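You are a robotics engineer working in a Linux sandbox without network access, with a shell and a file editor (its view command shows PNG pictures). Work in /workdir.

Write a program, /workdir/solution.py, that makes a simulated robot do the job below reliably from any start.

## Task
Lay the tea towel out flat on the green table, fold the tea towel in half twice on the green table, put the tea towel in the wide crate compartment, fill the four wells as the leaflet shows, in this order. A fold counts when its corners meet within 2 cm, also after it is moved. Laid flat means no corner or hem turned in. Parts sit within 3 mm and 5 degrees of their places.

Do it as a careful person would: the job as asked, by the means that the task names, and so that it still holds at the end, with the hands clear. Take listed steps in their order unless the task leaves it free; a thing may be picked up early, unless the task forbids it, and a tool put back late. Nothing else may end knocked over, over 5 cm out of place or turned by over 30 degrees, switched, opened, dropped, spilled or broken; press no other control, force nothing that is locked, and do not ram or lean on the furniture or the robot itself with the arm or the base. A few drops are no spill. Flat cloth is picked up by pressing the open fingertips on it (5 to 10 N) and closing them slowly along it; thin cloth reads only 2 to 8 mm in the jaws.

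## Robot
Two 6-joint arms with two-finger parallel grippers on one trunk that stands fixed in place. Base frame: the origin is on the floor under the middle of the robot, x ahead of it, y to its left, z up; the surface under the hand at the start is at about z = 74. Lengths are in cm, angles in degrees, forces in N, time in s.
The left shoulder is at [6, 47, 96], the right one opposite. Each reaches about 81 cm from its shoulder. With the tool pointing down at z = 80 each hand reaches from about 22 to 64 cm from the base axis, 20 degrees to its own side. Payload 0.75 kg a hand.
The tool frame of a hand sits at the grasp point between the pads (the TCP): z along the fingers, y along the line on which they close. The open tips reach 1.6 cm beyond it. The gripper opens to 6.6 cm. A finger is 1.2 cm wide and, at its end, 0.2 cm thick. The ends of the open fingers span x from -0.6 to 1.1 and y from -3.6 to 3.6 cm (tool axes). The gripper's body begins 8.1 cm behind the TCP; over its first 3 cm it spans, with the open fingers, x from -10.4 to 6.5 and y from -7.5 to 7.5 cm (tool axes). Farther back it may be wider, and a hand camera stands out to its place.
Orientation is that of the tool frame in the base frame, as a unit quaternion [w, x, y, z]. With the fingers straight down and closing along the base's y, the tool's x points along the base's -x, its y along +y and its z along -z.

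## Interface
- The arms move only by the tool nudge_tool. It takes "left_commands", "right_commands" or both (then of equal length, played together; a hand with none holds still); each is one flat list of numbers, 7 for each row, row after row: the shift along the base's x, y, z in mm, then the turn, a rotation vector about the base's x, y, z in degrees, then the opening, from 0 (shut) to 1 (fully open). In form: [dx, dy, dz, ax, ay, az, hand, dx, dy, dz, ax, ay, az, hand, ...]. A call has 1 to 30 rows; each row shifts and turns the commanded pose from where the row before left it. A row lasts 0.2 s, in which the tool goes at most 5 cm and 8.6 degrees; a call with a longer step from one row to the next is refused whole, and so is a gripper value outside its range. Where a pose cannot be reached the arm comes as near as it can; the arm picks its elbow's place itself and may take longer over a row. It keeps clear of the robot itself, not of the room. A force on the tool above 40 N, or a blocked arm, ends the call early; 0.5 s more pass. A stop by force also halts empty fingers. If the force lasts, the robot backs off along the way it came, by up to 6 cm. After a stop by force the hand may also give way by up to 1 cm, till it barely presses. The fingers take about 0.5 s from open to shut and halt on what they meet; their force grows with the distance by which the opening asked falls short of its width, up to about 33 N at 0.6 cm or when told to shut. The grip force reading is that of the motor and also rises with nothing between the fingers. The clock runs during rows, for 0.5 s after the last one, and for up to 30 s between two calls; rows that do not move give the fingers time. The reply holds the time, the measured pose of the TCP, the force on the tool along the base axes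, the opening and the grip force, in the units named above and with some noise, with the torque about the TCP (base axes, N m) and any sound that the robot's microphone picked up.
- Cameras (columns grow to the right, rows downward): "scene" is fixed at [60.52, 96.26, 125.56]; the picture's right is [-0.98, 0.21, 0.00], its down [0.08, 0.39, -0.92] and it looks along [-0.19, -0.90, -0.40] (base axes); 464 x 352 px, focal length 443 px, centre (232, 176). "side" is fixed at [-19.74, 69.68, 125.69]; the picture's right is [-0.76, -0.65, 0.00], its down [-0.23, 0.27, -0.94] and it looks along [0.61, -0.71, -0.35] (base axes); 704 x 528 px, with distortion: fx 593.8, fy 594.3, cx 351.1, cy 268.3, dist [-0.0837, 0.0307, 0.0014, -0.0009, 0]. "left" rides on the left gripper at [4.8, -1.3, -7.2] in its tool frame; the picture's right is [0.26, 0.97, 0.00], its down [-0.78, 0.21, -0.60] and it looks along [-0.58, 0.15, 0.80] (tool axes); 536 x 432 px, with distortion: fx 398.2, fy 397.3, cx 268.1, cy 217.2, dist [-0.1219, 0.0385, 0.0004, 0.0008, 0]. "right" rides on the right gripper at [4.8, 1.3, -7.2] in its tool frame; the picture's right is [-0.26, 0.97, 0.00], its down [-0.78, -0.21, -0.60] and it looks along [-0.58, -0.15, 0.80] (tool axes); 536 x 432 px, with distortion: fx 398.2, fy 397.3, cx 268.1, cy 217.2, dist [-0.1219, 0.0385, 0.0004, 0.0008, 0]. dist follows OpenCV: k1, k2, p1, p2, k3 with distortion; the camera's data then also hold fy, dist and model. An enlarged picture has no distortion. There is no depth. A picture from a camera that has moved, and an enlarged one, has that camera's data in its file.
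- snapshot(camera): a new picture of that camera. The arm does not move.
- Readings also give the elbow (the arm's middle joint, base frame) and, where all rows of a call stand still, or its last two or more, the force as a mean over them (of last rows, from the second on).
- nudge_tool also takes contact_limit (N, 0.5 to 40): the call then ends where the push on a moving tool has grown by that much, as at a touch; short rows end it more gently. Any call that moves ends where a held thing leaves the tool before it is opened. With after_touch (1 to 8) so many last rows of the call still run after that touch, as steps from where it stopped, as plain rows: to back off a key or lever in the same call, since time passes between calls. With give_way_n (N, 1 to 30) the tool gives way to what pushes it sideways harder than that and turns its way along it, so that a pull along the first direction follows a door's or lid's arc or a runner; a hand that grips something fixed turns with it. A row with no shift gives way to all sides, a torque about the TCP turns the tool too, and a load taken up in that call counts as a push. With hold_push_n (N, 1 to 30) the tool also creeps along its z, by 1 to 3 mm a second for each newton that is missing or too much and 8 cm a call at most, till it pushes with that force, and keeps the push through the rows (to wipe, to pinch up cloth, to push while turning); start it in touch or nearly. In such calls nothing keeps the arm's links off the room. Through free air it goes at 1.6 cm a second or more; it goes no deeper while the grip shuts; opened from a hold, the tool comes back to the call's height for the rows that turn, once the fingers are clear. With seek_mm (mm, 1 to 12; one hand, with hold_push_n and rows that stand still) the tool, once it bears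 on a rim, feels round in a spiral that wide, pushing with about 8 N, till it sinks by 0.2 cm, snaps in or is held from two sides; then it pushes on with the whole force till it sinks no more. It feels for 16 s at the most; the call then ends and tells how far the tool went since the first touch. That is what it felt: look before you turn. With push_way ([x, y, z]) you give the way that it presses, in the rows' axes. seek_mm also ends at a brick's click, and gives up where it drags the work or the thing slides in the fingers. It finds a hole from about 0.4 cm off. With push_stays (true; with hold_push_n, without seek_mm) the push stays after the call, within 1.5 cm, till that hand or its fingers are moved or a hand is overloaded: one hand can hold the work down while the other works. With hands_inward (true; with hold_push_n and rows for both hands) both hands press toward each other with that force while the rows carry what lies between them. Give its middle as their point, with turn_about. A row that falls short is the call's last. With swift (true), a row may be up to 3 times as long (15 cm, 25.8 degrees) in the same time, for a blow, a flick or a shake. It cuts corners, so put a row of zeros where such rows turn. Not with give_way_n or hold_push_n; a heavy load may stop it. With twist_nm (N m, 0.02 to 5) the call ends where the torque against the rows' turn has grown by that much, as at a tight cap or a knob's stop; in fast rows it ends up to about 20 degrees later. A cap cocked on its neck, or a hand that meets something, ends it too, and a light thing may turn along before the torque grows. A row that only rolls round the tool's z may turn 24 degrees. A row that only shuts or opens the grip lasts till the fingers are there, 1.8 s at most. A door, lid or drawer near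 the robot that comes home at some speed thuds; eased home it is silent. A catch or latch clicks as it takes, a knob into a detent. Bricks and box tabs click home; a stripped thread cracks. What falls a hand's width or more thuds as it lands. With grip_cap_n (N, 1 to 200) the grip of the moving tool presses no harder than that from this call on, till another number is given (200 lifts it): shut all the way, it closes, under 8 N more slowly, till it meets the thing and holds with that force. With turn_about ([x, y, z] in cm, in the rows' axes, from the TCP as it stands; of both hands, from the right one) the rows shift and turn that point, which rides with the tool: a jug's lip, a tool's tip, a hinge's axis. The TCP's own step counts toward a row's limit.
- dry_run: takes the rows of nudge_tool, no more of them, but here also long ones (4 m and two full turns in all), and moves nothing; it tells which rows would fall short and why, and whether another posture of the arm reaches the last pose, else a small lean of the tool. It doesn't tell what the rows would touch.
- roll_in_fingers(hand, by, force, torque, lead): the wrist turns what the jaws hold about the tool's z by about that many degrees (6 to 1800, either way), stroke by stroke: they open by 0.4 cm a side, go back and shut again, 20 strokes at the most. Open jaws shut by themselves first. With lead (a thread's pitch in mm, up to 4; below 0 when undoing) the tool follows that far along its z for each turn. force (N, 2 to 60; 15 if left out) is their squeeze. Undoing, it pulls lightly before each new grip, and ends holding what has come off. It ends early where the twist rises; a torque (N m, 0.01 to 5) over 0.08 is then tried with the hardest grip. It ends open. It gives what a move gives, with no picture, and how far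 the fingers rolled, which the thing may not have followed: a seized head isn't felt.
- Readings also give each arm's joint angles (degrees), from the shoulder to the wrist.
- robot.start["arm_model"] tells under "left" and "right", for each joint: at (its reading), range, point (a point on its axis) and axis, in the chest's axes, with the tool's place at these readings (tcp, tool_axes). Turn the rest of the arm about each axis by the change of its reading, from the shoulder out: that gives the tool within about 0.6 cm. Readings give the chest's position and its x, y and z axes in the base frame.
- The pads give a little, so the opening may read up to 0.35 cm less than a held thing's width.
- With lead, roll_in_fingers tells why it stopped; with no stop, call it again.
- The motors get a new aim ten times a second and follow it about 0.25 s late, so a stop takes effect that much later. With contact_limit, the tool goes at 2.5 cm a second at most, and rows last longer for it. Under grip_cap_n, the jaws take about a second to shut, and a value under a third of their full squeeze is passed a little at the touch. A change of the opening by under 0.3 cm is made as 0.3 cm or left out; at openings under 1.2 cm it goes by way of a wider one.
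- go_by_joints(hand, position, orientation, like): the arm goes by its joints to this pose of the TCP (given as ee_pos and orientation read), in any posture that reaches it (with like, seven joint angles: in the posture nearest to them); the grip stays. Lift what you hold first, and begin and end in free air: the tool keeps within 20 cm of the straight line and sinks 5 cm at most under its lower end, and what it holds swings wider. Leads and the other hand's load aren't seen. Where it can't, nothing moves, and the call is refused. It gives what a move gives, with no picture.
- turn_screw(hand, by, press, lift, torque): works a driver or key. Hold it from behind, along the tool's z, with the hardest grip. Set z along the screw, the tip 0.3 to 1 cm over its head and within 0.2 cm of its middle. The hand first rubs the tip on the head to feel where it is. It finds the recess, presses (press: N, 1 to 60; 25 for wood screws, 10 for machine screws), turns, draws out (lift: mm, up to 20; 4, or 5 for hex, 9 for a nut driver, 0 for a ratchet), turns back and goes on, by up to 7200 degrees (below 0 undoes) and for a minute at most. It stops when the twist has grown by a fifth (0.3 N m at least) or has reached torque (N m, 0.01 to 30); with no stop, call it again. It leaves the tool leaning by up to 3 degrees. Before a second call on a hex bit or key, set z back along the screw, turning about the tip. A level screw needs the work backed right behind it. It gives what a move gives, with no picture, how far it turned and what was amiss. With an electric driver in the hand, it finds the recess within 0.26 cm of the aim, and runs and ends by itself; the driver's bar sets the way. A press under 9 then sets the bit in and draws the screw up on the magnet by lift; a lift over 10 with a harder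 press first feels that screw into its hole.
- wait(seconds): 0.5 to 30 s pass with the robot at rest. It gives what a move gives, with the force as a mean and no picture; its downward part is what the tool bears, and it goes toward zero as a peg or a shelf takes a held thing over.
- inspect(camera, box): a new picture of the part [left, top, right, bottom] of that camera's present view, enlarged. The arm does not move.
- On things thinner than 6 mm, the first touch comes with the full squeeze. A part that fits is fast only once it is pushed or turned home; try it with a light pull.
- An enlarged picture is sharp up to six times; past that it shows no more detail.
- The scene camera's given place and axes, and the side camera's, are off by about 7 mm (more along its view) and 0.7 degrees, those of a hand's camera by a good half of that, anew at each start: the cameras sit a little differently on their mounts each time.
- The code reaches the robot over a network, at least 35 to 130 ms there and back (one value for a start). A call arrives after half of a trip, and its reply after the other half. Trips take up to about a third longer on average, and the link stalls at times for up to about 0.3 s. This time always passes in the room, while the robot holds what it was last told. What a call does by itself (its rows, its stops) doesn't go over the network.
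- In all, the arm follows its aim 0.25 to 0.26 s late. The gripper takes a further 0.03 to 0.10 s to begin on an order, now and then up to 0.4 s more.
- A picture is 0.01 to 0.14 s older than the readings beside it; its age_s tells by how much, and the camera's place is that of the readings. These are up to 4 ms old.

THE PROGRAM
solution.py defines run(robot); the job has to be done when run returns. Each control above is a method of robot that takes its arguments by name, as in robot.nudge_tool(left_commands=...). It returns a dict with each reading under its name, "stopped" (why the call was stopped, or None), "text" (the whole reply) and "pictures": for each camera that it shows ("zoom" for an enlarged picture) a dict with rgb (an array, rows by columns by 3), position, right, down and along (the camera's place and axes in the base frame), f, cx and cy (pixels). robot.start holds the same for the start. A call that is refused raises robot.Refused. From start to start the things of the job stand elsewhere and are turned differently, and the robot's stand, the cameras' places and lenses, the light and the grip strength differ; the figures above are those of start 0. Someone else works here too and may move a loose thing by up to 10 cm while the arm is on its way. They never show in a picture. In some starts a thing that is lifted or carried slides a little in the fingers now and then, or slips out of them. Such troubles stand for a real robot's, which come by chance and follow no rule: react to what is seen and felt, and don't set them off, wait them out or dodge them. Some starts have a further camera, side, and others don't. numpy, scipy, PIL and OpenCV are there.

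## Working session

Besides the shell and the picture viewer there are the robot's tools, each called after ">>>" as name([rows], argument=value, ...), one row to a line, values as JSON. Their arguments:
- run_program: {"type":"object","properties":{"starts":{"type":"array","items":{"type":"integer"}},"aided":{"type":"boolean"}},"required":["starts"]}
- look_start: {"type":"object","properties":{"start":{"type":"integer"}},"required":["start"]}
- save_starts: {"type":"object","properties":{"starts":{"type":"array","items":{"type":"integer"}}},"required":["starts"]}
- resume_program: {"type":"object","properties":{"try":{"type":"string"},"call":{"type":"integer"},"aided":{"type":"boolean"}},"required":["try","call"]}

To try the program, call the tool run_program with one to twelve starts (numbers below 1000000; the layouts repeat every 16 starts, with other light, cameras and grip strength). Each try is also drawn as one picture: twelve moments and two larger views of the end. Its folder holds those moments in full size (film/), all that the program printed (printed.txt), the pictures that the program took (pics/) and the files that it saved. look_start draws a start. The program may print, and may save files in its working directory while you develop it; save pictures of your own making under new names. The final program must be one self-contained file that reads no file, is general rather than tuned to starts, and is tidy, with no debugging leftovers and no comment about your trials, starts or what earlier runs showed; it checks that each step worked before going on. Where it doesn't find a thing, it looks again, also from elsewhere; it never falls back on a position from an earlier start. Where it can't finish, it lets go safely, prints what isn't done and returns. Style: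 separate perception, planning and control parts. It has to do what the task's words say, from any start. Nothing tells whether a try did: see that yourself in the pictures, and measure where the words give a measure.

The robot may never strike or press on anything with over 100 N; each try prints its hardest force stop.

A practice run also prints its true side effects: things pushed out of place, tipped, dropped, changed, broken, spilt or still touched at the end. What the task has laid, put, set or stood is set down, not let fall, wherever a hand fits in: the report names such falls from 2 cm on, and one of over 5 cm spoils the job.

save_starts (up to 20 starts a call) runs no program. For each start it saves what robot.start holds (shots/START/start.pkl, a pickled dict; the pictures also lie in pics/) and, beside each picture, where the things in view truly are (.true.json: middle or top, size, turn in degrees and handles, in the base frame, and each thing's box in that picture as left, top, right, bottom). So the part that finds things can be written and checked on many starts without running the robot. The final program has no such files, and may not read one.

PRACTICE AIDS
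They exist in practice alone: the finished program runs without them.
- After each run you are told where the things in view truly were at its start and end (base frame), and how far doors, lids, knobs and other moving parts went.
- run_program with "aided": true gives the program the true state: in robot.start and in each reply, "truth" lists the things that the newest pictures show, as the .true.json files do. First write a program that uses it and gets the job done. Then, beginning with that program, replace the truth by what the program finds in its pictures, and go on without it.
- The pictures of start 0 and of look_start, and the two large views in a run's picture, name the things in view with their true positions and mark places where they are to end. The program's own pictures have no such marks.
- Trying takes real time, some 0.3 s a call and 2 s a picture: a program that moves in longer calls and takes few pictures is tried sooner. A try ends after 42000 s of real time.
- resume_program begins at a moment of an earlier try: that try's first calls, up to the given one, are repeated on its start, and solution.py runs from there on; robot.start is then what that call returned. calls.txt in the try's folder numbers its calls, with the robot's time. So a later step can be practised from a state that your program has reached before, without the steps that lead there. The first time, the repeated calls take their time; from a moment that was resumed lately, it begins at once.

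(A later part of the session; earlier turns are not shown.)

```bash
cd /workdir; cat src/a_base.py; cat src/f_plan.py
```

```text
"""Flatten and fold a tea towel, lay it in the gift crate and fill the crate's four wells.

Lengths are in cm and angles in degrees, in the robot's base frame.  The file has five
parts: geometry, perception, planning, control, and the steps of the job.
"""
import contextlib
import itertools
import math
from collections import namedtuple
from functools import cached_property, partial

import cv2
import numpy as np
from scipy import ndimage
from scipy.optimize import least_squares
from scipy.spatial.transform import Rotation

HANDS = ("left", "right")
SIDE = {"left": 1, "right": -1}
TABLE_Z = 74.0
JAW_SPAN = 6.6
TIP_REACH = 1.6


class Failure(Exception):
    """A step cannot be done."""


# ======================================================================================
# Geometry
# ======================================================================================

Pose = namedtuple("Pose", "p R")
UP = np.array([0.0, 0.0, 1.0])
TOOL_DOWN = np.diag([-1.0, 1.0, -1.0])


def unit(v):
    v = np.asarray(v, float)
    return v / (np.linalg.norm(v, axis=-1, keepdims=True) + 1e-12)


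def norm(v):
    return np.linalg.norm(v, axis=-1)


def rot(axis, angle):
    """The turn about axis 0, 1 or 2."""
    c, s = math.cos(math.radians(angle)), math.sin(math.radians(angle))
    i, j = (axis + 1) % 3, (axis + 2) % 3
    R = np.eye(3)
    R[i, i], R[i, j], R[j, i], R[j, j] = c, -s, s, c
    return R


def turn_matrix(vector):
    return cv2.Rodrigues(np.radians(np.asarray(vector, float)))[0]


def turn_vector(R):
    return np.degrees(Rotation.from_matrix(R).as_rotvec())


def tool_axes(yaw=0.0, pitch=0.0, roll=0.0):
    """Fingers down and the camera facing along yaw; pitch leans the fingers that way."""
    return rot(2, yaw) @ rot(1, -pitch) @ rot(0, roll) @ TOOL_DOWN


def heading(v):
    return math.degrees(math.atan2(v[1], v[0]))


def along(angle):
    return np.array([math.cos(math.radians(angle)), math.sin(math.radians(angle))])


def across(v):
    return np.stack([-v[..., 1], v[..., 0]], -1)


def wrap(angle, period=360.0):
    return (angle + period / 2) % period - period / 2


def at_height(xy, z):
    xy = np.asarray(xy, float)[..., :2]
    return np.concatenate([xy, np.broadcast_to(z, xy.shape[:-1])[..., None]], -1)


def blend(a, b, share):
    return Pose(a.p + (b.p - a.p) * share, turn_matrix(turn_vector(b.R @ a.R.T) * share) @ a.R)


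def pose_gap(a, b, length, angle):
    """How many steps of that length and angle lie between two poses."""
    return max(norm(b.p - a.p) / length, norm(turn_vector(b.R @ a.R.T)) / angle)


def raised(pose, height):
    return Pose(pose.p + UP * height, pose.R)


def drawn_back(pose, way):
    return Pose(pose.p - pose.R[:, 2] * way, pose.R)


class Arm:
    """One arm's kinematics, and how its true posture differs from the motors' readings."""

    JOINTS = [0, 1, 3, 4, 5, 6]
    FLANGE_TO_TOOL = np.array([[0.0, 0.0, 1.0], [0.0, 1.0, 0.0], [-1.0, 0.0, 0.0]])
    UPPER, ELBOW_CRANK, FOREARM, HAND = 30.594, 11.31, 30.0, 19.97
    FRICTION = np.array([0.30, 0.25, 0.28, 0.14, 0.08, 0.30])
    SOFTNESS = np.array([0.0, 0.18, 0.17, 1.1, 0.9, 0.0])
    # Joint offsets, the camera's turn and shift on its mount, and three joints' scale errors.
    ERROR_SPREAD = np.array([1.0, 1.0, 1.0, 2.5, 2.5, 2.5] + [0.35] * 3 + [0.3] * 3 + [0.25] * 3)

    def __init__(self, hand, start):
        model = start["arm_model"][hand]
        self.hand = hand
        self.shoulder = np.add(model["point"][1], np.round(start["chest position"], 1))
        self.sign = np.array([-1.0, 1, 1, -1, 1, -1]) if hand == "left" else np.ones(6)
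        self.low, self.high = np.array(model["range"], float)[self.JOINTS].T
        self.errors = np.zeros(len(self.ERROR_SPREAD))

    def links(self, q):
        """The axes of waist, forearm, wrist and flange, and the places of elbow and wrist."""
        q = q * self.sign
        waist = rot(2, q[0])
        elbow = self.shoulder + waist @ rot(1, q[1] + self.ELBOW_CRANK)[:, 2] * self.UPPER
        forearm = waist @ rot(1, q[1] + q[2] - 90)
        wrist = forearm @ rot(0, q[3])
        flange = wrist @ rot(1, q[4]) @ rot(0, q[5])
        return waist, forearm, wrist, flange, elbow, elbow + forearm[:, 0] * self.FOREARM

    def forward(self, q):
        flange, _, wrist = self.links(q)[3:]
        return Pose(wrist + flange[:, 0] * self.HAND, flange @ self.FLANGE_TO_TOOL)

    def inverse(self, pose, margin=0.0):
        """The elbow-up joint angles for a pose, or None if they lack this much room."""
        w = pose.p - pose.R[:, 2] * self.HAND - self.shoulder
        d = norm(w)
        if not 12.0 < d < self.UPPER + self.FOREARM - 0.02:
            return None
        lift = math.acos((self.UPPER ** 2 + d * d - self.FOREARM ** 2) / (2 * self.UPPER * d))
        bend = math.acos((self.UPPER ** 2 + self.FOREARM ** 2 - d * d) / (2 * self.UPPER * self.FOREARM))
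        q1 = heading(w)
        q2 = math.degrees(math.atan2(math.hypot(w[0], w[1]), w[2]) - lift) - self.ELBOW_CRANK
        q3 = 180 - math.degrees(bend) + self.ELBOW_CRANK
        N = (rot(2, q1) @ rot(1, q2 + q3 - 90)).T @ pose.R @ self.FLANGE_TO_TOOL.T
        wrist = np.degrees([math.atan2(N[1, 0], -N[2, 0]), math.acos(np.clip(N[0, 0], -1, 1)),
                            math.atan2(N[0, 1], N[0, 2])])
        q = np.r_[q1, q2, q3, wrist] * self.sign
        return q if self.room(q) >= margin else None

    def room(self, q):
        """How far the joints are from their ends, a straight elbow and a straight wrist."""
        return min((q - self.low).min(), (self.high - q).min(),
                   (q[2] - self.ELBOW_CRANK - 18) / 2, q[4] - 8)

    def offset(self, q, errors=None):
        """True joint angles less their readings."""
        errors = self.errors if errors is None else errors
        scale = np.zeros(6)
        scale[[1, 2, 4]] = errors[12:15] * np.radians(q[[1, 2, 4]] - [20, 80, 80])
        return errors[:6] + scale

    def rest_error(self, q, direction, push=0.0):
        """How far each joint stops from its aim after moving in the given direction."""
        sag = self.sag(q, push)
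        return sag - direction * (self.FRICTION + 0.35 * abs(sag))

    def sag(self, q, push=0.0):
        """How far each joint bends from its aim, with the fingertips pushing down by so many N."""
        waist, forearm, wrist, flange, elbow, centre = self.links(q)
        masses = [((self.shoulder + elbow) / 2, 0.8), ((elbow + centre) / 2, 0.75),
                  (centre + flange[:, 0] * 8 + flange[:, 2] * 1.5, 0.7),
                  (centre + flange[:, 0] * (self.HAND + TIP_REACH), -push / 9.81)]
        axes = [(self.shoulder, waist[:, 1], 0), (elbow, waist[:, 1], 1),
                (centre, forearm[:, 0], 2), (centre, wrist[:, 1], 2)]
        moments = [sum(kg * 0.0981 * ((c[0] - o[0]) * a[1] - (c[1] - o[1]) * a[0]) for c, kg in masses[i:])
                   for o, a, i in axes]
        return np.r_[0.0, moments, 0.0] * self.sign * self.SOFTNESS


# ======================================================================================
# Planning
# ======================================================================================

CAMERA_PLACE = {"left": np.array([4.8, -1.3, -7.2]), "right": np.array([4.8, 1.3, -7.2])}
# The line of sight through the middle of the gap that the open fingers leave.
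CAMERA_SIGHT = {"left": unit([-0.46, 0.15, 0.89]), "right": unit([-0.46, -0.15, 0.89])}
FINGERTIP = np.array([0.25, 0.0, TIP_REACH])
CRUISE_Z = 87.0
PITCHES = sorted(range(-33, 43, 3), key=abs)
# The width of cloth that is gathered into a ridge by a corner, and its crest's place along the long and the short hem.
RIDGE_WIDTH, CORNER_CREST = 4.2, (2.3, 2.9)
# The same for the ridge on the towel's middle line, and its place from the towel's end.
CREASE_WIDTH, CREASE_INSET = 4.8, 2.0
# The web between the crate's two middle wells, by which it is moved.
WEB, WEB_WIDTH = np.array([-0.55, -10.55]), 4.2
HOME = {h: Pose(np.array([33.0, 38.0 * SIDE[h], 100.0]), tool_axes()) for h in HANDS}


def viewing_pose(hand, target, distance, R):
    return Pose(np.asarray(target, float) - R @ (CAMERA_SIGHT[hand] * distance + CAMERA_PLACE[hand]), R)


# Looks over the whole table from varied postures: x and y looked at, distance, yaw, pitch, roll.
SURVEY = {
    "left": [(37, 36, 46, 0, -20, 0), (62, 34, 46, 15, 4, 0), (58, 14, 46, -20, 8, -14), (48, 38, 34, -95, -14, 10),
             (34, 12, 38, -50, -20, 6), (46, -2, 40, -25, -2, -16), (48, 0, 32, -60, 8, 0), (46, -4, 44, -95, -4, 18),
             (44, -36, 60, -75, 26, 8), (62, -26, 56, -50, 30, -10)],
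    "right": [(38, -8, 44, 25, -14, 16), (46, -8, 32, 45, 10, 0), (48, -8, 42, 75, 0, -6), (44, -34, 30, 80, -6, -14),
              (44, -46, 36, 50, -14, 10), (46, -44, 44, 0, -10, 0), (46, -48, 40, -40, -4, -14), (44, -46, 28, 10, 0, -14),
              (66, -42, 44, 0, 26, 0), (62, -34, 46, 10, 16, 14)],
}


def survey_poses():
    return [{h: viewing_pose(h, (x, y, TABLE_Z + 2), distance, tool_axes(*angles))
             for h, (x, y, distance, *angles) in zip(HANDS, looks)} for looks in zip(*(SURVEY[h] for h in HANDS))]


def tip_pose(tip, R):
    return Pose(np.asarray(tip, float) - R @ FINGERTIP, R)


def tip_of(pose):
    return pose.p + pose.R @ FINGERTIP


def reaching(arm, tip, R, margin=3.0):
    """The fingertips at a point, the tool leaned from the axes R as little as reach demands."""
    axis = at_height(-across(unit((tip - arm.shoulder)[:2])), 0.0)
    for lean in range(0, 100, 2):
        pose = tip_pose(tip, turn_matrix(axis * lean) @ R)
        if arm.inverse(pose, margin) is not None:
            return pose
    raise Failure(f"the {arm.hand} hand cannot reach {np.round(tip)}")


# ---- keeping clear

class Block:
    """An obstacle: a box on the table whose near face may lean back."""

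    def __init__(self, centre, yaw, half, top, slope=0.0):
        u, v, foot = at_height(along(yaw), 0.0), at_height(along(yaw + 90), 0.0), at_height(centre, TABLE_Z)
        self.normals = np.array([u, v, -v, unit(UP * slope - u), UP])
        faces = [foot + u * half[0], foot + v * half[1], foot - v * half[1], foot - u * half[0], UP * top]
        self.offsets = (self.normals * faces).sum(1)

    def distance(self, points):
        beyond = points @ self.normals.T - self.offsets
        return norm(np.maximum(beyond, 0)) + np.minimum(beyond.max(-1), 0)


STAND = Block((0, 0), 0, (20, 100), 83.0)
# Balls that cover the gripper's body: x, y, z in the tool frame, and radius.
GRIPPER_BALLS = np.array([(0, 5.3, -10, 2.6), (0, -5.3, -10, 2.6), (0, 0, -11, 3.6), (-7.2, 0, -10.5, 3.3),
                          (-7.5, 0, -13.5, 3.3), (4.6, 0, -9, 2.6), (0, 0, -15.5, 4), (0, 0, -20, 4)])


def arm_balls(arm, q, width):
    """Centres and radii of balls that cover a hand and its forearm."""
    tool, (elbow, wrist) = arm.forward(q), arm.links(q)[4:]
    fingers = [(0.25, side * (width / 2 + h / 4), TIP_REACH - h, 0.6 + h / 4) for side in (1, -1) for h in (0.7, 2, 4, 6.5)]
    local = np.vstack([fingers, GRIPPER_BALLS])
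    forearm = wrist + np.outer([0.2, 0.4, 0.6, 0.8], elbow - wrist)
    return np.vstack([tool.p + local[:, :3] @ tool.R.T, forearm]), np.r_[local[:, 3], [3.6] * 4]


def gap_to_blocks(balls, blocks):
    return min((block.distance(balls[0]) - balls[1]).min() for block in blocks)


def gap_between(a, b):
    return (norm(a[0][:, None] - b[0]) - a[1][:, None] - b[1]).min()


def joint_tracks(routes):
    """Fine steps through each hand's list of joint angles, with the hands in step."""
    counts = 1 + np.max([abs(np.diff(route, axis=0)).max(1) for route in routes.values()], axis=0) // 3
    times = np.concatenate([[0]] + [i + np.arange(1, n + 1) / n for i, n in enumerate(counts)])
    return {h: np.array([np.interp(times, np.arange(len(route)), q) for q in np.transpose(route)]).T
            for h, route in routes.items()}


def plan_travel(arms, now, ends, blocks):
    """Joint tracks, stage by stage, that take hands over the things and past each other."""
    def over(hand, q, z):
        pose = arms[hand].forward(q)
        if pose.p[2] >= z:
            return q
        return arms[hand].inverse(reaching(arms[hand], tip_of(raised(pose, z - pose.p[2])), pose.R, -2), -2)

    def gap(state, moving):
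        balls = {h: arm_balls(arms[h], state[h], JAW_SPAN) for h in HANDS}
        return min([gap_between(*balls.values())]
                   + [gap_to_blocks(balls[h], blocks) for h in moving if balls[h][0][0, 2] > CRUISE_Z - 4])

    def expand(stages, z):
        state, tracks, least = dict(now), [], 9.0
        for stage in stages:
            routes = {h: [state[h], over(h, state[h], z), over(h, q, z), q] for h, q in stage.items()}
            tracks.append(joint_tracks(routes))
            for i in range(2, len(next(iter(tracks[-1].values()))), 2):
                state.update({h: track[i] for h, track in tracks[-1].items()})
                least = min(least, gap(state, stage))
            state.update(stage)
        return least, tracks

    home = {h: arms[h].inverse(HOME[h]) for h in HANDS}
    singly = [{h: q} for h, q in ends.items()]
    aside = [{h: home[h]} for h in HANDS]
    orders = [[ends], singly, singly[::-1]] if len(ends) == 2 else [[ends], [dict(home, **ends)]]
    orders += [[step, ends] for step in aside] + [[home, ends], aside + singly, aside[::-1] + singly[::-1]]
    best = (-math.inf, None)
    for z, stages in itertools.product((CRUISE_Z, CRUISE_Z + 8), orders):
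        best = max(best, expand(stages, z), key=lambda plan: round(plan[0], 1))
        if best[0] >= 1.0:
            break
    if best[0] < min(0.0, gap(now, HANDS)) - 1.0:
        raise Failure("there is no free way for the hands")
    return best[1]


def plan_look(arm, spot, distance, blocks, least_pitch=-24):
    """A clear pose from which a hand's camera looks at a spot as steeply as reach allows."""
    bearing = heading(spot[:2] - arm.shoulder[:2])
    for farther, pitch, swing in itertools.product(range(0, 31, 6), range(least_pitch, 49, 4), (0, -30, 30)):
        pose = viewing_pose(arm.hand, at_height(spot, TABLE_Z), distance + farther, tool_axes(bearing + swing, pitch))
        q = arm.inverse(pose, 2)
        if q is not None and pose.p[2] > CRUISE_Z - 2 and gap_to_blocks(arm_balls(arm, q, JAW_SPAN), blocks) > 2:
            return pose
    raise Failure(f"the {arm.hand} hand cannot look at {np.round(spot)}")


def plan_looks(arms, spots, distance, blocks):
    """Viewing poses for one hand or both, slanted enough to keep them apart."""
    for least_pitch in range(-24, 25, 8):
        poses = {h: plan_look(arms[h], np.asarray(spot), distance, blocks, least_pitch) for h, spot in spots.items()}
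        balls = [arm_balls(arms[h], arms[h].inverse(pose), JAW_SPAN) for h, pose in poses.items()]
        if len(balls) == 1 or gap_between(*balls) > 4:
            break
    return poses


# ---- sharing out the table

class Layout:
    """Where on the table the work is done."""
< truncated lines 355-400 >
...y a corner: the spot's place along its hems, and the way from the crest out to the bare table.
        self.insets = self.margin = None

    @property
    def crest(self):
        return self.spot + self.out * self.width / 2

    def pose(self, width, z, shift=0.0):
        """The hand with the jaws that wide and the fingertips at the height z."""
        R = tool_axes(self.yaw, self.pitch)
        middle = self.crest + shift - self.out * self.sweep * (self.width - width) / 2
        return tip_pose(at_height(middle, z + 0.6 * abs(R[2, 0])), R)

    def possible(self, blocks, draw=0.0):
        steps = (self.width, 0, 0.0), (0.4, 0, 0.0), (0.4, 2.5, 0.0), (self.width, 0, draw), (self.width, 4, draw)
        joints = [self.arm.inverse(self.pose(width, TABLE_Z + z, shift), 2) for width, z, shift in steps]
        return all(q is not None for q in joints) and gap_to_blocks(arm_balls(self.arm, joints[0], self.width), blocks) > 0.5

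    @cached_property
    def balls(self):
        """The room that the hand takes when it has lifted the cloth."""
        return arm_balls(self.arm, self.arm.inverse(self.pose(0.4, TABLE_Z + 2.5)), 0.4)

    def carried(self, tip, turn=None):
        """The hand with the pinched spot at a point, turned about the vertical since the pinch."""
        return reaching(self.arm, tip, tool_axes(self.yaw + (self.turn if turn is None else turn)))

    def undone_at(self, spot, draw):
        """The pinch whose reverse opens this one out from a spot, with room for a draw after it."""
        options = (Pinch(self.arm, spot, along(heading(self.out) + self.goal), self.width, self.yaw + self.goal, pitch, sweep=1.0)
                   for pitch in PITCHES)
        return cheapest(((abs(k.pitch), k) for k in options if k.possible([STAND], draw)), "set the towel down")


def pinch_options(arm, crest, out, width, goal, blocks):
    """The ways to make a pinch, with their costs; each leaves room to be aimed a little farther out or in."""
    bearing = heading(crest - arm.shoulder[:2])
    for flip in (90, -90):
        yaw = bearing + wrap(heading(out) + flip - bearing)
        roll = max(abs(yaw - bearing), abs(yaw + goal - bearing))
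        options = (Pinch(arm, crest - out * width / 2, out, width, yaw, pitch, goal) for pitch in PITCHES)
        for pinch in itertools.islice((k for k in options if k.possible(blocks, out * np.sign(out @ along(bearing)))), 1):
            yield abs(pinch.pitch) + 0.1 * roll + 2 * max(0, roll - 135), pinch


def cheapest(options, what):
    options = list(options)
    if not options:
        raise Failure(f"there is no way to {what}")
    return min(options, key=lambda option: option[0])[1]


def turn_between(start, end):
    """The turn from one heading to another, counter-clockwise unless the other way is under a quarter turn."""
    return (end - start + 90) % 360 - 90


def ridge_pinches(arm, corner, overlap, turn, bearing, blocks):
    """Pinches that raise a ridge beside a corner's long hem, with their costs.

    The cloth is later turned by about turn, so that this hem runs along the bearing.
    """
    hems, goal = np.array([corner.a, corner.b]), turn + wrap(bearing - heading(corner.a) - turn)
    for swing in (0, -12, 12, -24, 24):
        out = along(heading(-corner.b) + swing)
        for cost, pinch in pinch_options(arm, corner.p + CORNER_CREST @ hems, out, RIDGE_WIDTH, goal, blocks):
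            pinch.insets, pinch.margin = hems @ (pinch.spot - corner.p), (CORNER_CREST[1] + overlap) / -(out @ corner.b)
            yield cost + abs(swing), pinch


def plan_hem_pinches(arms, hem, blocks):
    """Pinches on both corners of a hem that keep the hands apart, or None if they cannot reach them."""
    turn = turn_between(heading(hem.corners["left"].p - hem.corners["right"].p), 90 if hem.long else 180)
    bearings = {"left": -90, "right": 90 if hem.long else -115}
    options = [ridge_pinches(arms[h], hem.corners[h], hem.overlaps[h], turn, bearings[h], blocks) for h in HANDS]
    pairs = [(a_cost + b_cost + 8 * max(0, 2 - gap), {"left": a, "right": b})
             for (a_cost, a), (b_cost, b) in itertools.product(*options) for gap in [gap_between(a.balls, b.balls)] if gap > 0]
    return cheapest(pairs, "pinch the towel's corners") if pairs else None


def plan_crease_pinch(arm, quad, blocks):
    """A pinch that raises the flat towel's middle line near one end."""
    crest = quad.ends[arm.hand] - quad.leftward * SIDE[arm.hand] * CREASE_INSET
    return cheapest(pinch_options(arm, crest, quad.away, CREASE_WIDTH, wrap(90 - heading(quad.leftward)), blocks),
                    "pinch the towel's middle")


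class Sheet:
    """The towel held by both hands a span apart, the left one along a heading from the right and a drop lower."""

    def __init__(self, pinches, span, angle, drop=0.0):
        self.pinches, self.span, self.angle, self.drop = pinches, span, angle, drop

    def station(self, middle, span, angle, share):
        """Each hand's point and turn."""
        return {h: (middle + at_height(along(angle) * span / 2 * SIDE[h], -self.drop * share * (h == "left")),
                    k.turn + (k.goal - k.turn) * share) for h, k in self.pinches.items()}

    def at(self, x, y, height):
        return self.station(np.array([x, y, TABLE_Z + height]), self.span, self.angle, 1.0)

    def hoisted(self, tips, x, y, height):
        """Stations that lift the towel from where the fingertips are, and turn it on the way."""
        start, gap = (tips["left"] + tips["right"]) / 2, (tips["left"] - tips["right"])[:2]
        way, span = np.array([x, y, TABLE_Z + height]) - start, min(norm(gap), self.span)
        return [self.station(start + way * [t * t, t * t, min(1, 1.3 * t)], span + (self.span - span) * min(1, 1.6 * t),
                             heading(gap) + turn_between(heading(gap), self.angle) * t, t) for t in np.linspace(0.1, 1, 10)]


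def plan_hem(arms, towel, last_side, near_edge):
    """The hem to hang the towel by next, and the pull that would bring it within easy reach.

    A clear long hem saves a step; of the two, the one that was cast free last has the smoother corners.
    """
    def cost(likeness, hem, pull):
        bonus = (1 + 0.4 * hem.side if likeness >= 9 else -2) - 3 * (hem.side == last_side)
        return norm(pull) / 25 - likeness - hem.long * bonus

    options = [(likeness, hem, plan_pull(arms, towel, hem, near_edge)) for likeness, hem in towel.hems()]
    return cheapest(((cost(*option), option[1:]) for option in options), "take the towel by a hem")


def plan_pull(arms, towel, hem, near_edge):
    """By how much the towel has to slide for both hands to reach a hem's corners with ease."""
    reaches = {"left": 55 if hem.long else 57, "right": 54}
    nearest = min(0.0, near_edge + 4 - towel.points[:, 0].min())
    shifts = np.array(list(itertools.product(np.arange(nearest, 10), range(-25, 26))))
    beyond = np.max([norm(hem.corners[h].p + shifts - arms[h].shoulder[:2]) - reaches[h] for h in HANDS], axis=0)
    return shifts[np.argmin(norm(shifts) + 4 * np.maximum(beyond, 0))]


def leading_spot(towel, way):
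    """The spot well inside the towel's outline from which it is best pulled along that way."""
    spots = towel.points - towel.outward * 3.6
    spots = spots[norm(spots[:, None] - towel.points).min(1) > 3.2]
    if len(spots) == 0:
        return towel.centre
    return spots[np.argmax((spots - towel.centre) @ way - abs((spots - towel.centre) @ across(way)))]


def plan_skid(arm, start, end, yaws, z):
    """Poses that take the fingertips along the table, turning from one yaw to the other."""
    count = 3 + int(max(norm(end - start) / 1.6, abs(yaws[1] - yaws[0]) / 5))
    for pitch in PITCHES:
        height = z + 0.6 * abs(math.sin(math.radians(pitch)))
        poses = [tip_pose(at_height(xy, height), tool_axes(yaw, pitch))
                 for xy, yaw in zip(np.linspace(start, end, count), np.linspace(*yaws, count))]
        if all(arm.inverse(raised(pose, lift), 2) is not None for pose in poses for lift in (0, 3)):
            return poses
    raise Failure(f"the {arm.hand} hand cannot slide the towel")


def plan_towel_slide(arms, towel, pull):
    """The hand that slides the heaped towel by as much of the pull as it can, and its poses."""
    start = leading_spot(towel, unit(pull))
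    for end in (start + pull * share for share in (1.0, 0.8, 0.6, 0.4)):
        for hand in sorted(HANDS, key=lambda h: norm(np.array([start, end]) - arms[h].shoulder[:2]).max()):
            yaw = heading((start + end) / 2 - arms[hand].shoulder[:2])
            with contextlib.suppress(Failure):
                return hand, plan_skid(arms[hand], start, end, (yaw, yaw), TABLE_Z + 0.6)
    raise Failure("the towel is out of reach")


class EndHold:
    """The poses of a hand that holds the folded towel's end by its faces, that deep in the jaws."""

    def __init__(self, arm, end, way, depth):
        self.arm, self.end, self.way, self.depth = arm, end, way, depth

    def at(self, beyond, height, roll):
        """The fingertips so far along the way from where they have the cloth at that end, rolled as reach allows."""
        tip = at_height(self.end + self.way * (self.depth + beyond), TABLE_Z + height)
        poses = [tip_pose(tip, tool_axes(heading(self.way) - 90, 0, roll + more)) for more in sorted(range(-38, 39, 2), key=abs)]
        return next((pose for pose in poses if self.arm.inverse(pose, 1) is not None), poses[0])

    def along(self, *steps):
        return [self.at(*step) for step in steps]


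def web_grip(crate):
    """The right hand with a finger in each of the crate's two middle wells."""
    return tip_pose(at_height(in_crate(crate, WEB), TABLE_Z + CRATE_SIZE[2] - 1.4), tool_axes(heading(crate.R[:, 0]) + 90))


# ---- carrying items

def moved_by(pose, local):
    return Pose(pose.p + pose.R @ local.p, pose.R @ local.R)


def relative(pose, frame):
    return Pose((pose.p - frame.p) @ frame.R, frame.R.T @ pose.R)


def standing(pose):
    return pose.R[2, 2] > 0.9


Grip = namedtuple("Grip", "tool width")


def grips_on(item, pose, for_well):
    """Ways to hold an item, as the tool's pose in its axes; a well needs an upright hand on the broad faces."""
    yaws = range(0, 360, 15 if item.round else 180 if for_well else 90)
    leans = [0] if for_well else range(-60, 61, 6) if standing(pose) else range(-132, 133, 6)
    for R in itertools.starmap(tool_axes, itertools.product(yaws, leans)):
        width = item.size[0] if item.round else abs(R[:2, 1]) @ item.size[:2]
        if abs(pose.R[2] @ R[:, 1]) < (0.6 if item.round else 0.2) and pose.R[2] @ R[:, 2] < -0.6:
            if standing(pose):
                tip = UP * (item.size[2] / 2 - item.hold - 1.2 * (not for_well))
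            else:
                tip = R[:, 2] * 0.8 + pose.R[2] * max(0, TABLE_Z + 1.3 - pose.p[2])
            yield Grip(tip_pose(tip, R), width)


def jaw_width(grip):
    return min(JAW_SPAN, grip.width + 2.6)


def pose_cost(arm, pose, width, blocks):
    """How awkward a pose for taking or leaving an item is; infinite if it is not clear or out of reach."""
    joints = [arm.inverse(p, 2) for p in (pose, drawn_back(pose, 7))]
    if any(q is None for q in joints):
        return math.inf
    centres, radii = arm_balls(arm, joints[0], width)
    gap = gap_to_blocks((centres, radii), blocks)
    heights = centres[:, 2] - radii - TABLE_Z
    if gap < 0.2 or heights[:8].min() < 0 or heights[8:].min() < 1:
        return math.inf
    roll = abs(joints[0][5] + joints[0][3] * math.cos(math.radians(joints[0][4])))
    return math.degrees(math.acos(np.clip(-pose.R[2, 2], -1, 1))) + 0.08 * roll + 2 * max(0, roll - 140) + 8 * max(0, 2 - gap)


def item_gap(item, pose, blocks):
    return gap_to_blocks((pose.p + item.points @ pose.R.T, 0.0), blocks)


def plan_carry(arm, item, grip, start, goal, blocks):
    """Tool poses that take an item, as low as is clear, from over its start to over its goal."""
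    tools = [moved_by(pose, grip.tool) for pose in (start, goal)]
    bearings = [heading(tool.p - arm.shoulder) for tool in tools]
    turn = np.diff([b + wrap(heading(tool.R[:, 1]) - 90 - b) for b, tool in zip(bearings, tools)])[0]
    for lift in (2.5, 5.5, 9.5):
        z = max(start.p[2] + lift, TABLE_Z + item.size.max() / 2 + lift)
        ends = Pose(at_height(start.p, z), start.R), Pose(at_height(goal.p, z), rot(2, -turn) @ goal.R)
        shares = np.linspace(0, 1, 3 + int(norm(goal.p - start.p) / 4 + abs(turn) / 25))
        poses = [Pose(pose.p, rot(2, turn * t) @ pose.R) for t in shares for pose in [blend(*ends, t)]]
        joints = [arm.inverse(moved_by(pose, grip.tool), 0) for pose in poses]
        if all(q is not None and gap_to_blocks(arm_balls(arm, q, grip.width), blocks) > 1 and item_gap(item, pose, blocks) > 0.8
               for q, pose in zip(joints, poses)) and abs(np.diff(joints, axis=0)).max() < 90:
            return [moved_by(pose, grip.tool) for pose in poses]
    return None


def plan_move(arm, item, start, goals, blocks, for_well=False):
    """The handiest grip and goal for moving an item, or None."""
    grips = grips_on(item, start, for_well)
    picks = [(pose_cost(arm, moved_by(start, grip.tool), jaw_width(grip), blocks) + 2 * grip.width, grip) for grip in grips]
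    goals = [goal for goal in goals if for_well or item_gap(item, goal, blocks) > 1]
    best = (math.inf, None)
    for pick_cost, grip in sorted(picks, key=lambda pick: pick[0]):
        for goal in goals if pick_cost < best[0] else []:
            cost = pick_cost + pose_cost(arm, moved_by(goal, grip.tool), grip.width + 1.2, blocks)
            if cost < best[0] and plan_carry(arm, item, grip, start, goal, blocks):
                best = (cost, (grip, goal))
    return best[1]


def standing_at(item, xy):
    return [item.resting(xy, yaw) for yaw in range(0, 360, 15)]


def lying_at(item, xy, pose, shoulder):
    """Poses in which an item that lies like this one has its top toward a shoulder, ready to be stood up."""
    turn = heading(shoulder[:2] - xy) - heading(pose.R[:, 2])
    return [item.resting(xy, turn + swing, pose.R) for swing in (0, -30, 30)]


def plan_drag(arm, pose, toward, blocks):
    """Poses that draw an item, lying where it cannot be gripped, into the clear under the fingertips."""
    yaw, angle = heading(pose.p - arm.shoulder), heading(toward - pose.p[:2])
    ways = [np.linspace(pose.p, pose.p + at_height(along(angle + swing), 0.0) * 8, 6) for swing in (0, 30, -30, 60, -60)]
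    way = max(ways, key=lambda way: min(4.5, gap_to_blocks((way[2:], 0.0), blocks)))
    return plan_skid(arm, way[0, :2], way[-1, :2], (yaw, yaw), 2 * pose.p[2] - TABLE_Z)


def seated_in(item, crate):
    """The item's poses in its well."""
    centre = crate.p + crate.R @ at_height(item.well, (CRATE_SIZE[2] + item.size[2]) / 2 - WELL_DEPTH)
    return [Pose(centre, crate.R @ rot(2, yaw)) for yaw in (range(0, 360, 15) if item.round else (90, 270))]
```

```bash
cd /workdir; sed -n 168,220p src/f_plan.py; cat src/d_towel.py
```

```text
class Layout:
    """Where on the table the work is done."""

    def __init__(self, near_edge, left_edge, crate):
        self.near_edge, self.left_edge = near_edge, left_edge
        self.shift = max(0.0, near_edge - 23.5)
        crate_side = crate.p[1] + CRATE_SIZE[1] / 2
        self.hanging = np.array([44 + self.shift, max(-15.0, crate_side + 8.5)])
        self.towel_y = max(-3.0, crate_side + 31.5)
        self.lane_x = 38.0
        self.turntable = np.array([40 + self.shift, self.towel_y + 14])
        self.dock = np.array([min(crate.p[0], 44.0), min(left_edge - 36.5, 4.0)])
        self.handovers = np.array([[32, 0], [30, -4], [36, 0]]) + [self.shift, 0]
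        self.clearings = np.array([[44, 16], [42, 26], [46, 6]])

    def room_from_towel(self, xy):
        """How far a place is from everything that the towel sweeps over."""
        x, y = xy[..., 0] - self.shift, xy[..., 1]
        return np.maximum(x - 67, np.minimum(x - 50, y - self.towel_y - 24.5))

    def parking_places(self, shoulder, taken):
        """Free places out of the towel's way, the handiest first."""
        grid = np.array(list(itertools.product(np.arange(50, 78, 0.5), np.arange(self.left_edge - 4.5, 10, -0.5))))
        grid = grid[(self.room_from_towel(grid) > 3.5) & np.all([norm(grid - xy[:2]) > 7.5 for xy in taken], axis=0)]
        return grid[np.argsort(norm(grid - shoulder[:2]))]


def block_of(solid, pose):
    """The obstacle that a thing is."""
    yaw = heading(max(pose.R.T[:2], key=lambda axis: norm(axis[:2])))
    extent = solid.points @ pose.R.T @ rot(2, yaw)
    slope = LEAFLET_SIZE[0] / 2 / LEAFLET_SIZE[2] if solid is LEAFLET else 0.0
    return Block(pose.p, yaw, extent[:, :2].max(0), pose.p[2] + extent[:, 2].max(), slope)


# ---- pinching, sliding and carrying cloth

class Pinch:
    """One fingertip stands on the cloth at a spot, the other a width out from it, and they shut.

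    With sweep 0 they meet in the middle; with sweep 1 only the outer finger moves.  The cloth
    is later to be turned by the angle goal.
    """

    def __init__(self, arm, spot, out, width, yaw, pitch, goal=0.0, sweep=0.0):
        self.arm, self.spot, self.out, self.width, self.yaw, self.pitch = arm, spot, out, width, yaw, pitch
        self.goal, self.sweep, self.turn = goal, sweep, 0.0
        # For a pinch by a corner: the spot's place along its hems, and the way from the crest out to the bare table.
        self.insets = self.margin = None

    @property
    def crest(self):


# ======================================================================================
# Perception: the towel
# ======================================================================================

TOWEL_LENGTH, TOWEL_WIDTH = 45.2, 31.2
# The stripes run lengthwise; the middle one lies a little to one side of the middle line.
STRIPE_PITCH, STRIPE_OFFSET = 4.9, 0.7
# A corner's place and the directions of its two hems; where they are told apart, a is the long one.
Corner = namedtuple("Corner", "p a b")
# A hem's corners by the hand that takes them, its length, whether it is a long one, the sign of x on the side
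# where the cloth lies once the hem is turned across the robot, and how far other cloth shows beyond each corner.
Hem = namedtuple("Hem", "corners length long side overlaps", defaults=[dict.fromkeys(HANDS, 0.0)])


def square_corner(p, a, inside):
    return Corner(p, a, across(a) * np.sign(across(a) @ inside))


def other_way(corner):
    return Corner(corner.p, corner.b, corner.a)


def colour_along(views, colour, p, way, distances):
    """How much of a colour the views show at these distances from a point along a way."""
    grid = at_height(p + distances[:, None, None] * way + np.linspace(-0.6, 0.6, 7)[:, None] * across(way), TABLE_Z + 0.3)
    return sum(view.share(colour, view.project(grid)).mean(1) for view in views)


def distance_to_stripe(views, p, way):
    """How far along a way the nearest stripe lies from a point, or None if no stripes show there."""
    distances = np.arange(-STRIPE_PITCH, STRIPE_PITCH, 0.05)
    wave = colour_along(views, "red", p, way, distances) @ np.exp(2j * np.pi * distances / STRIPE_PITCH)
    return np.angle(wave) * STRIPE_PITCH / (2 * np.pi) if abs(wave) > 3 else None


def distance_to_table(view, p, way):
    """How far along a way the cloth reaches from a point, or None if it does not end nearby."""
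    distances = np.arange(0, 8, 0.05)
    bare = colour_along([view], "table", p, way, distances) > 0.5
    return distances[bare.argmax()] if bare.any() else None


class Quad:
    """Four corners: near right, far right, far left and near left."""

    def __init__(self, corners):
        self.corners = np.array(corners)
        self.centre = self.corners.mean(0)
        self.ends = {"right": self.corners[:2].mean(0), "left": self.corners[2:].mean(0)}
        self.leftward = unit(self.ends["left"] - self.ends["right"])
        self.away = -across(self.leftward)
        sides = norm(np.roll(self.corners, -1, 0) - self.corners)
        self.widths, self.lengths = sides[::2], sides[1::2]

    def misfit(self, length, width):
        return max(abs(self.lengths - length).max(), abs(self.widths - width).max())


class Towel:
    """The outline of the cloth on the table, counter-clockwise in even steps."""

    STEP = 0.25

    def __init__(self, views, low, high, blocks):
        self.views = views
        top = TopView(views, low, high, 0.15)
        red = top.count("red") > 0
        cloth = (top.count("cloth") > 0) & ~top.bare & top.outside(blocks, 0.3)
        cloth = ndimage.binary_fill_holes(shrunk(grown(top.patch(cloth, red), 3), 3))
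        self.area, self.centre = cloth.sum() * top.cell ** 2, top.xy[cloth].mean(0)
        if (red & cloth).sum() * top.cell ** 2 < 6:
            raise Failure("the towel is not in sight")
        cells = max(cv2.findContours(cloth.astype(np.uint8), cv2.RETR_EXTERNAL, cv2.CHAIN_APPROX_NONE)[0], key=len)
        ring = ndimage.gaussian_filter1d(top.xy[cells[:, 0, 1], cells[:, 0, 0]], 1.5, axis=0, mode="wrap")
        way = np.r_[0, np.cumsum(norm(np.diff(ring, axis=0)))]
        self.points = np.array([np.interp(np.arange(0, way[-1], self.STEP), way, part) for part in ring.T]).T
        self.outward = -across(unit(self.ahead(0.75) - self.ahead(-0.75)))
        self.seen = top.at(top.bare, self.points + self.outward * 0.7)
        self.cut = (np.minimum(self.points - low, high - self.points) < 1.2).any(1)
        self.striped = np.array([top.at(red, self.points - self.outward * depth) for depth in (0.8, 1.3, 1.8, 2.3)])

    def ahead(self, way):
        return np.roll(self.points, -round(way / self.STEP), axis=0)

    def unseen(self):
        """The middle of the longest stretch of the outline that no view shows, or None."""
        labels, count = ndimage.label(~self.seen & ~self.cut)
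        longest = max((self.points[labels == k + 1] for k in range(count)), key=len, default=[])
        return longest.mean(0) if len(longest) * self.STEP > 3 else None

    def edge(self, p, way, inward, reach):
        """The straight edge that runs from near p along that way: a point on it, and its direction."""
        for band in (3.0, 1.0):
            local = (self.points - p) @ np.array([way, inward]).T
            on = self.seen & (local[:, 0] > 1) & (local[:, 0] < reach) & (abs(local[:, 1]) < band)
            on &= self.outward @ inward < -0.8
            if on.sum() * self.STEP > 2.5:
                fit = cv2.fitLine(self.points[on].astype(np.float32), cv2.DIST_L1, 0, 0.01, 0.01).ravel().astype(float)
                way = fit[:2] * np.sign(fit[:2] @ way)
                p, inward = fit[2:] + way * ((p - fit[2:]) @ way), square_corner(p, way, inward).b
        return p, way

    def corner_near(self, guess, reach=11.0):
        """Where the edges meet that run roughly like a guessed corner's."""
        (p, a), (q, b) = self.edge(guess.p, guess.a, guess.b, reach), self.edge(guess.p, guess.b, guess.a, reach)
        if abs(a @ b) > 0.7:
            return guess
        return Corner(p + a * ((q - p) @ across(b)) / (a @ across(b)), a, b)

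    def outermost(self, angle):
        """The corner that sticks out farthest along a heading."""
        p = self.points[self.seen][np.argmax(self.points[self.seen] @ along(angle))]
        corner = self.corner_near(Corner(p, along(angle + 135), along(angle - 135)))
        return corner if norm(corner.p - p) < 1.5 else corner._replace(p=p)

    @cached_property
    def quad(self):
        box = cv2.boxPoints(cv2.minAreaRect(self.points.astype(np.float32))).astype(float)
        box = np.array(sorted(box, key=lambda p: heading(p - box.mean(0))))
        box = max((np.roll(box, k, 0) for k in range(4)), key=lambda b: unit(b[3] - b[0])[1])
        return Quad([self.corner_near(Corner(p, unit(box[(i + 1) % 4] - p), unit(box[i - 1] - p))).p
                     for i, p in enumerate(box)])

    def raggedness(self):
        """How far the outline strays from its four sides, or falls short of their corners."""
        ring = self.quad.corners.astype(np.float32)
        strays = max(abs(cv2.pointPolygonTest(ring, tuple(p), True)) for p in self.points[self.seen])
        return max(strays, norm(self.points[:, None] - ring).min(0).max())

    def measures(self, length, width, tolerance):
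        """Whether the cloth lies as a rectangle of that size."""
        return self.quad.misfit(length, width) < tolerance + 0.25 and self.raggedness() < tolerance

    def middle_stripe(self):
        """How far beyond the flat towel's middle line its middle stripe lies."""
        found = [distance_to_stripe(self.views, self.quad.centre + self.quad.leftward * y, self.quad.away) for y in (-18, -9, 0, 9, 18)]
        return math.copysign(STRIPE_OFFSET, sum(distance or 0.0 for distance in found))

    def fold_errors(self, hand, stripe):
        """At one end of the lengthwise fold: by how much the upper hem falls short of the lower, and overshoots it.

        The stripes tell where the upper layer's hem and the towel's middle line are.
        """
        inward, away = self.quad.leftward * -SIDE[hand], self.quad.away
        p = self.quad.ends[hand] + inward * 2.2
        distance, local = distance_to_stripe(self.views, p, away), (self.points - p) @ np.array([away, inward]).T
        sides = local[self.seen & (local[:, 1] > -1.2) & (local[:, 1] < 2.5), 0]
        if distance is None or not (sides < 0).any() or not (sides > 0).any():
            raise Failure("the folded towel's end is not in sight")
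        middle = TOWEL_WIDTH / 4 + wrap(distance - stripe - TOWEL_WIDTH / 4, STRIPE_PITCH)
        return middle - TOWEL_WIDTH / 2 - np.median(sides[sides < 0]), 2 * (np.percentile(sides[sides > 0], 75) - middle)

    def fold_mismatch(self, stripe):
        """How far the corners of the lengthwise fold are from meeting."""
        short, long = np.transpose([self.fold_errors(hand, stripe) for hand in HANDS])
        return math.hypot(max(abs(short).max(), long.max() - 0.3), max(0.0, self.quad.lengths[1] - TOWEL_LENGTH - 0.4))

    def upper_hem(self, stripe):
        """The hem on top of the lengthwise fold."""
        quad = self.quad
        overlaps = {h: float(np.clip(self.fold_errors(h, stripe)[0] - 0.2, 0, 3)) for h in HANDS}
        corners = {h: Corner(p + quad.away * overlaps[h], quad.leftward * -SIDE[h], quad.away) for h, p in zip(HANDS, quad.corners[[3, 0]])}
        return Hem(corners, TOWEL_LENGTH, True, 1, overlaps)

    def corner_at(self, i, way):
        """The corner at a point of the outline, to be held by the hem that runs that way round."""
        a, b = (unit(self.ahead(side * 4.0)[i] - self.points[i]) for side in (way, -way))
        return Corner(self.points[i], *(along(heading(a + b) - 45 * side) for side in (way, -way)))

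    def hems(self):
        """Stretches between two corners that look like a whole hem, each with its likeness.

        The stripes end on the short hems and run alongside the long ones.
        """
        before, after = unit(self.points - self.ahead(-2.5)), unit(self.ahead(2.5) - self.points)
        bend = np.degrees(np.arctan2((across(before) * after).sum(1), (before * after).sum(1))) * self.seen
        tips = np.flatnonzero((bend == ndimage.maximum_filter1d(bend, 17, mode="wrap")) & (bend > 35))
        bordered = self.striped.any(0)
        for i, j in itertools.permutations(tips, 2):
            stretch = np.arange(i - 16, j + 16 + len(bend) * (j < i)) % len(bend)
            length, middle, beyond = (len(stretch) - 32) * self.STEP, stretch[28:-28], np.r_[stretch[:12], stretch[-12:]]
            if not 20 < length < 50:
                continue
            long = length > 37.5
            likeness = (min(bend[i], 90) + min(bend[j], 90) - max(0, abs(bend[middle]).max() - 30) / 2) / 45
            likeness -= abs(length - (TOWEL_LENGTH if long else TOWEL_WIDTH)) / 3
            if long:
                likeness += 8 * bordered[middle].mean() * (norm(self.points[i] - self.points[j]) / length) ** 2
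            else:
                labels, count = ndimage.label(self.striped[0, middle])
                stripe_ends = sum(0.4 < (labels == k + 1).sum() * self.STEP < 2.4 for k in range(count))
                likeness += min(stripe_ends, 4) * 0.75 + 3 * bordered[beyond].mean()
            first, second = self.corner_at(i, 1), self.corner_at(j, -1)
            if long and first.p[1] > second.p[1]:
                yield likeness, Hem({"left": first, "right": second}, length, long, 1)
            elif long:
                yield likeness, Hem({"left": second, "right": first}, length, long, -1)
            elif unit(second.p - first.p)[1] > -0.35:
                yield likeness, Hem({"left": other_way(second), "right": other_way(first)}, length, long, 1)
```

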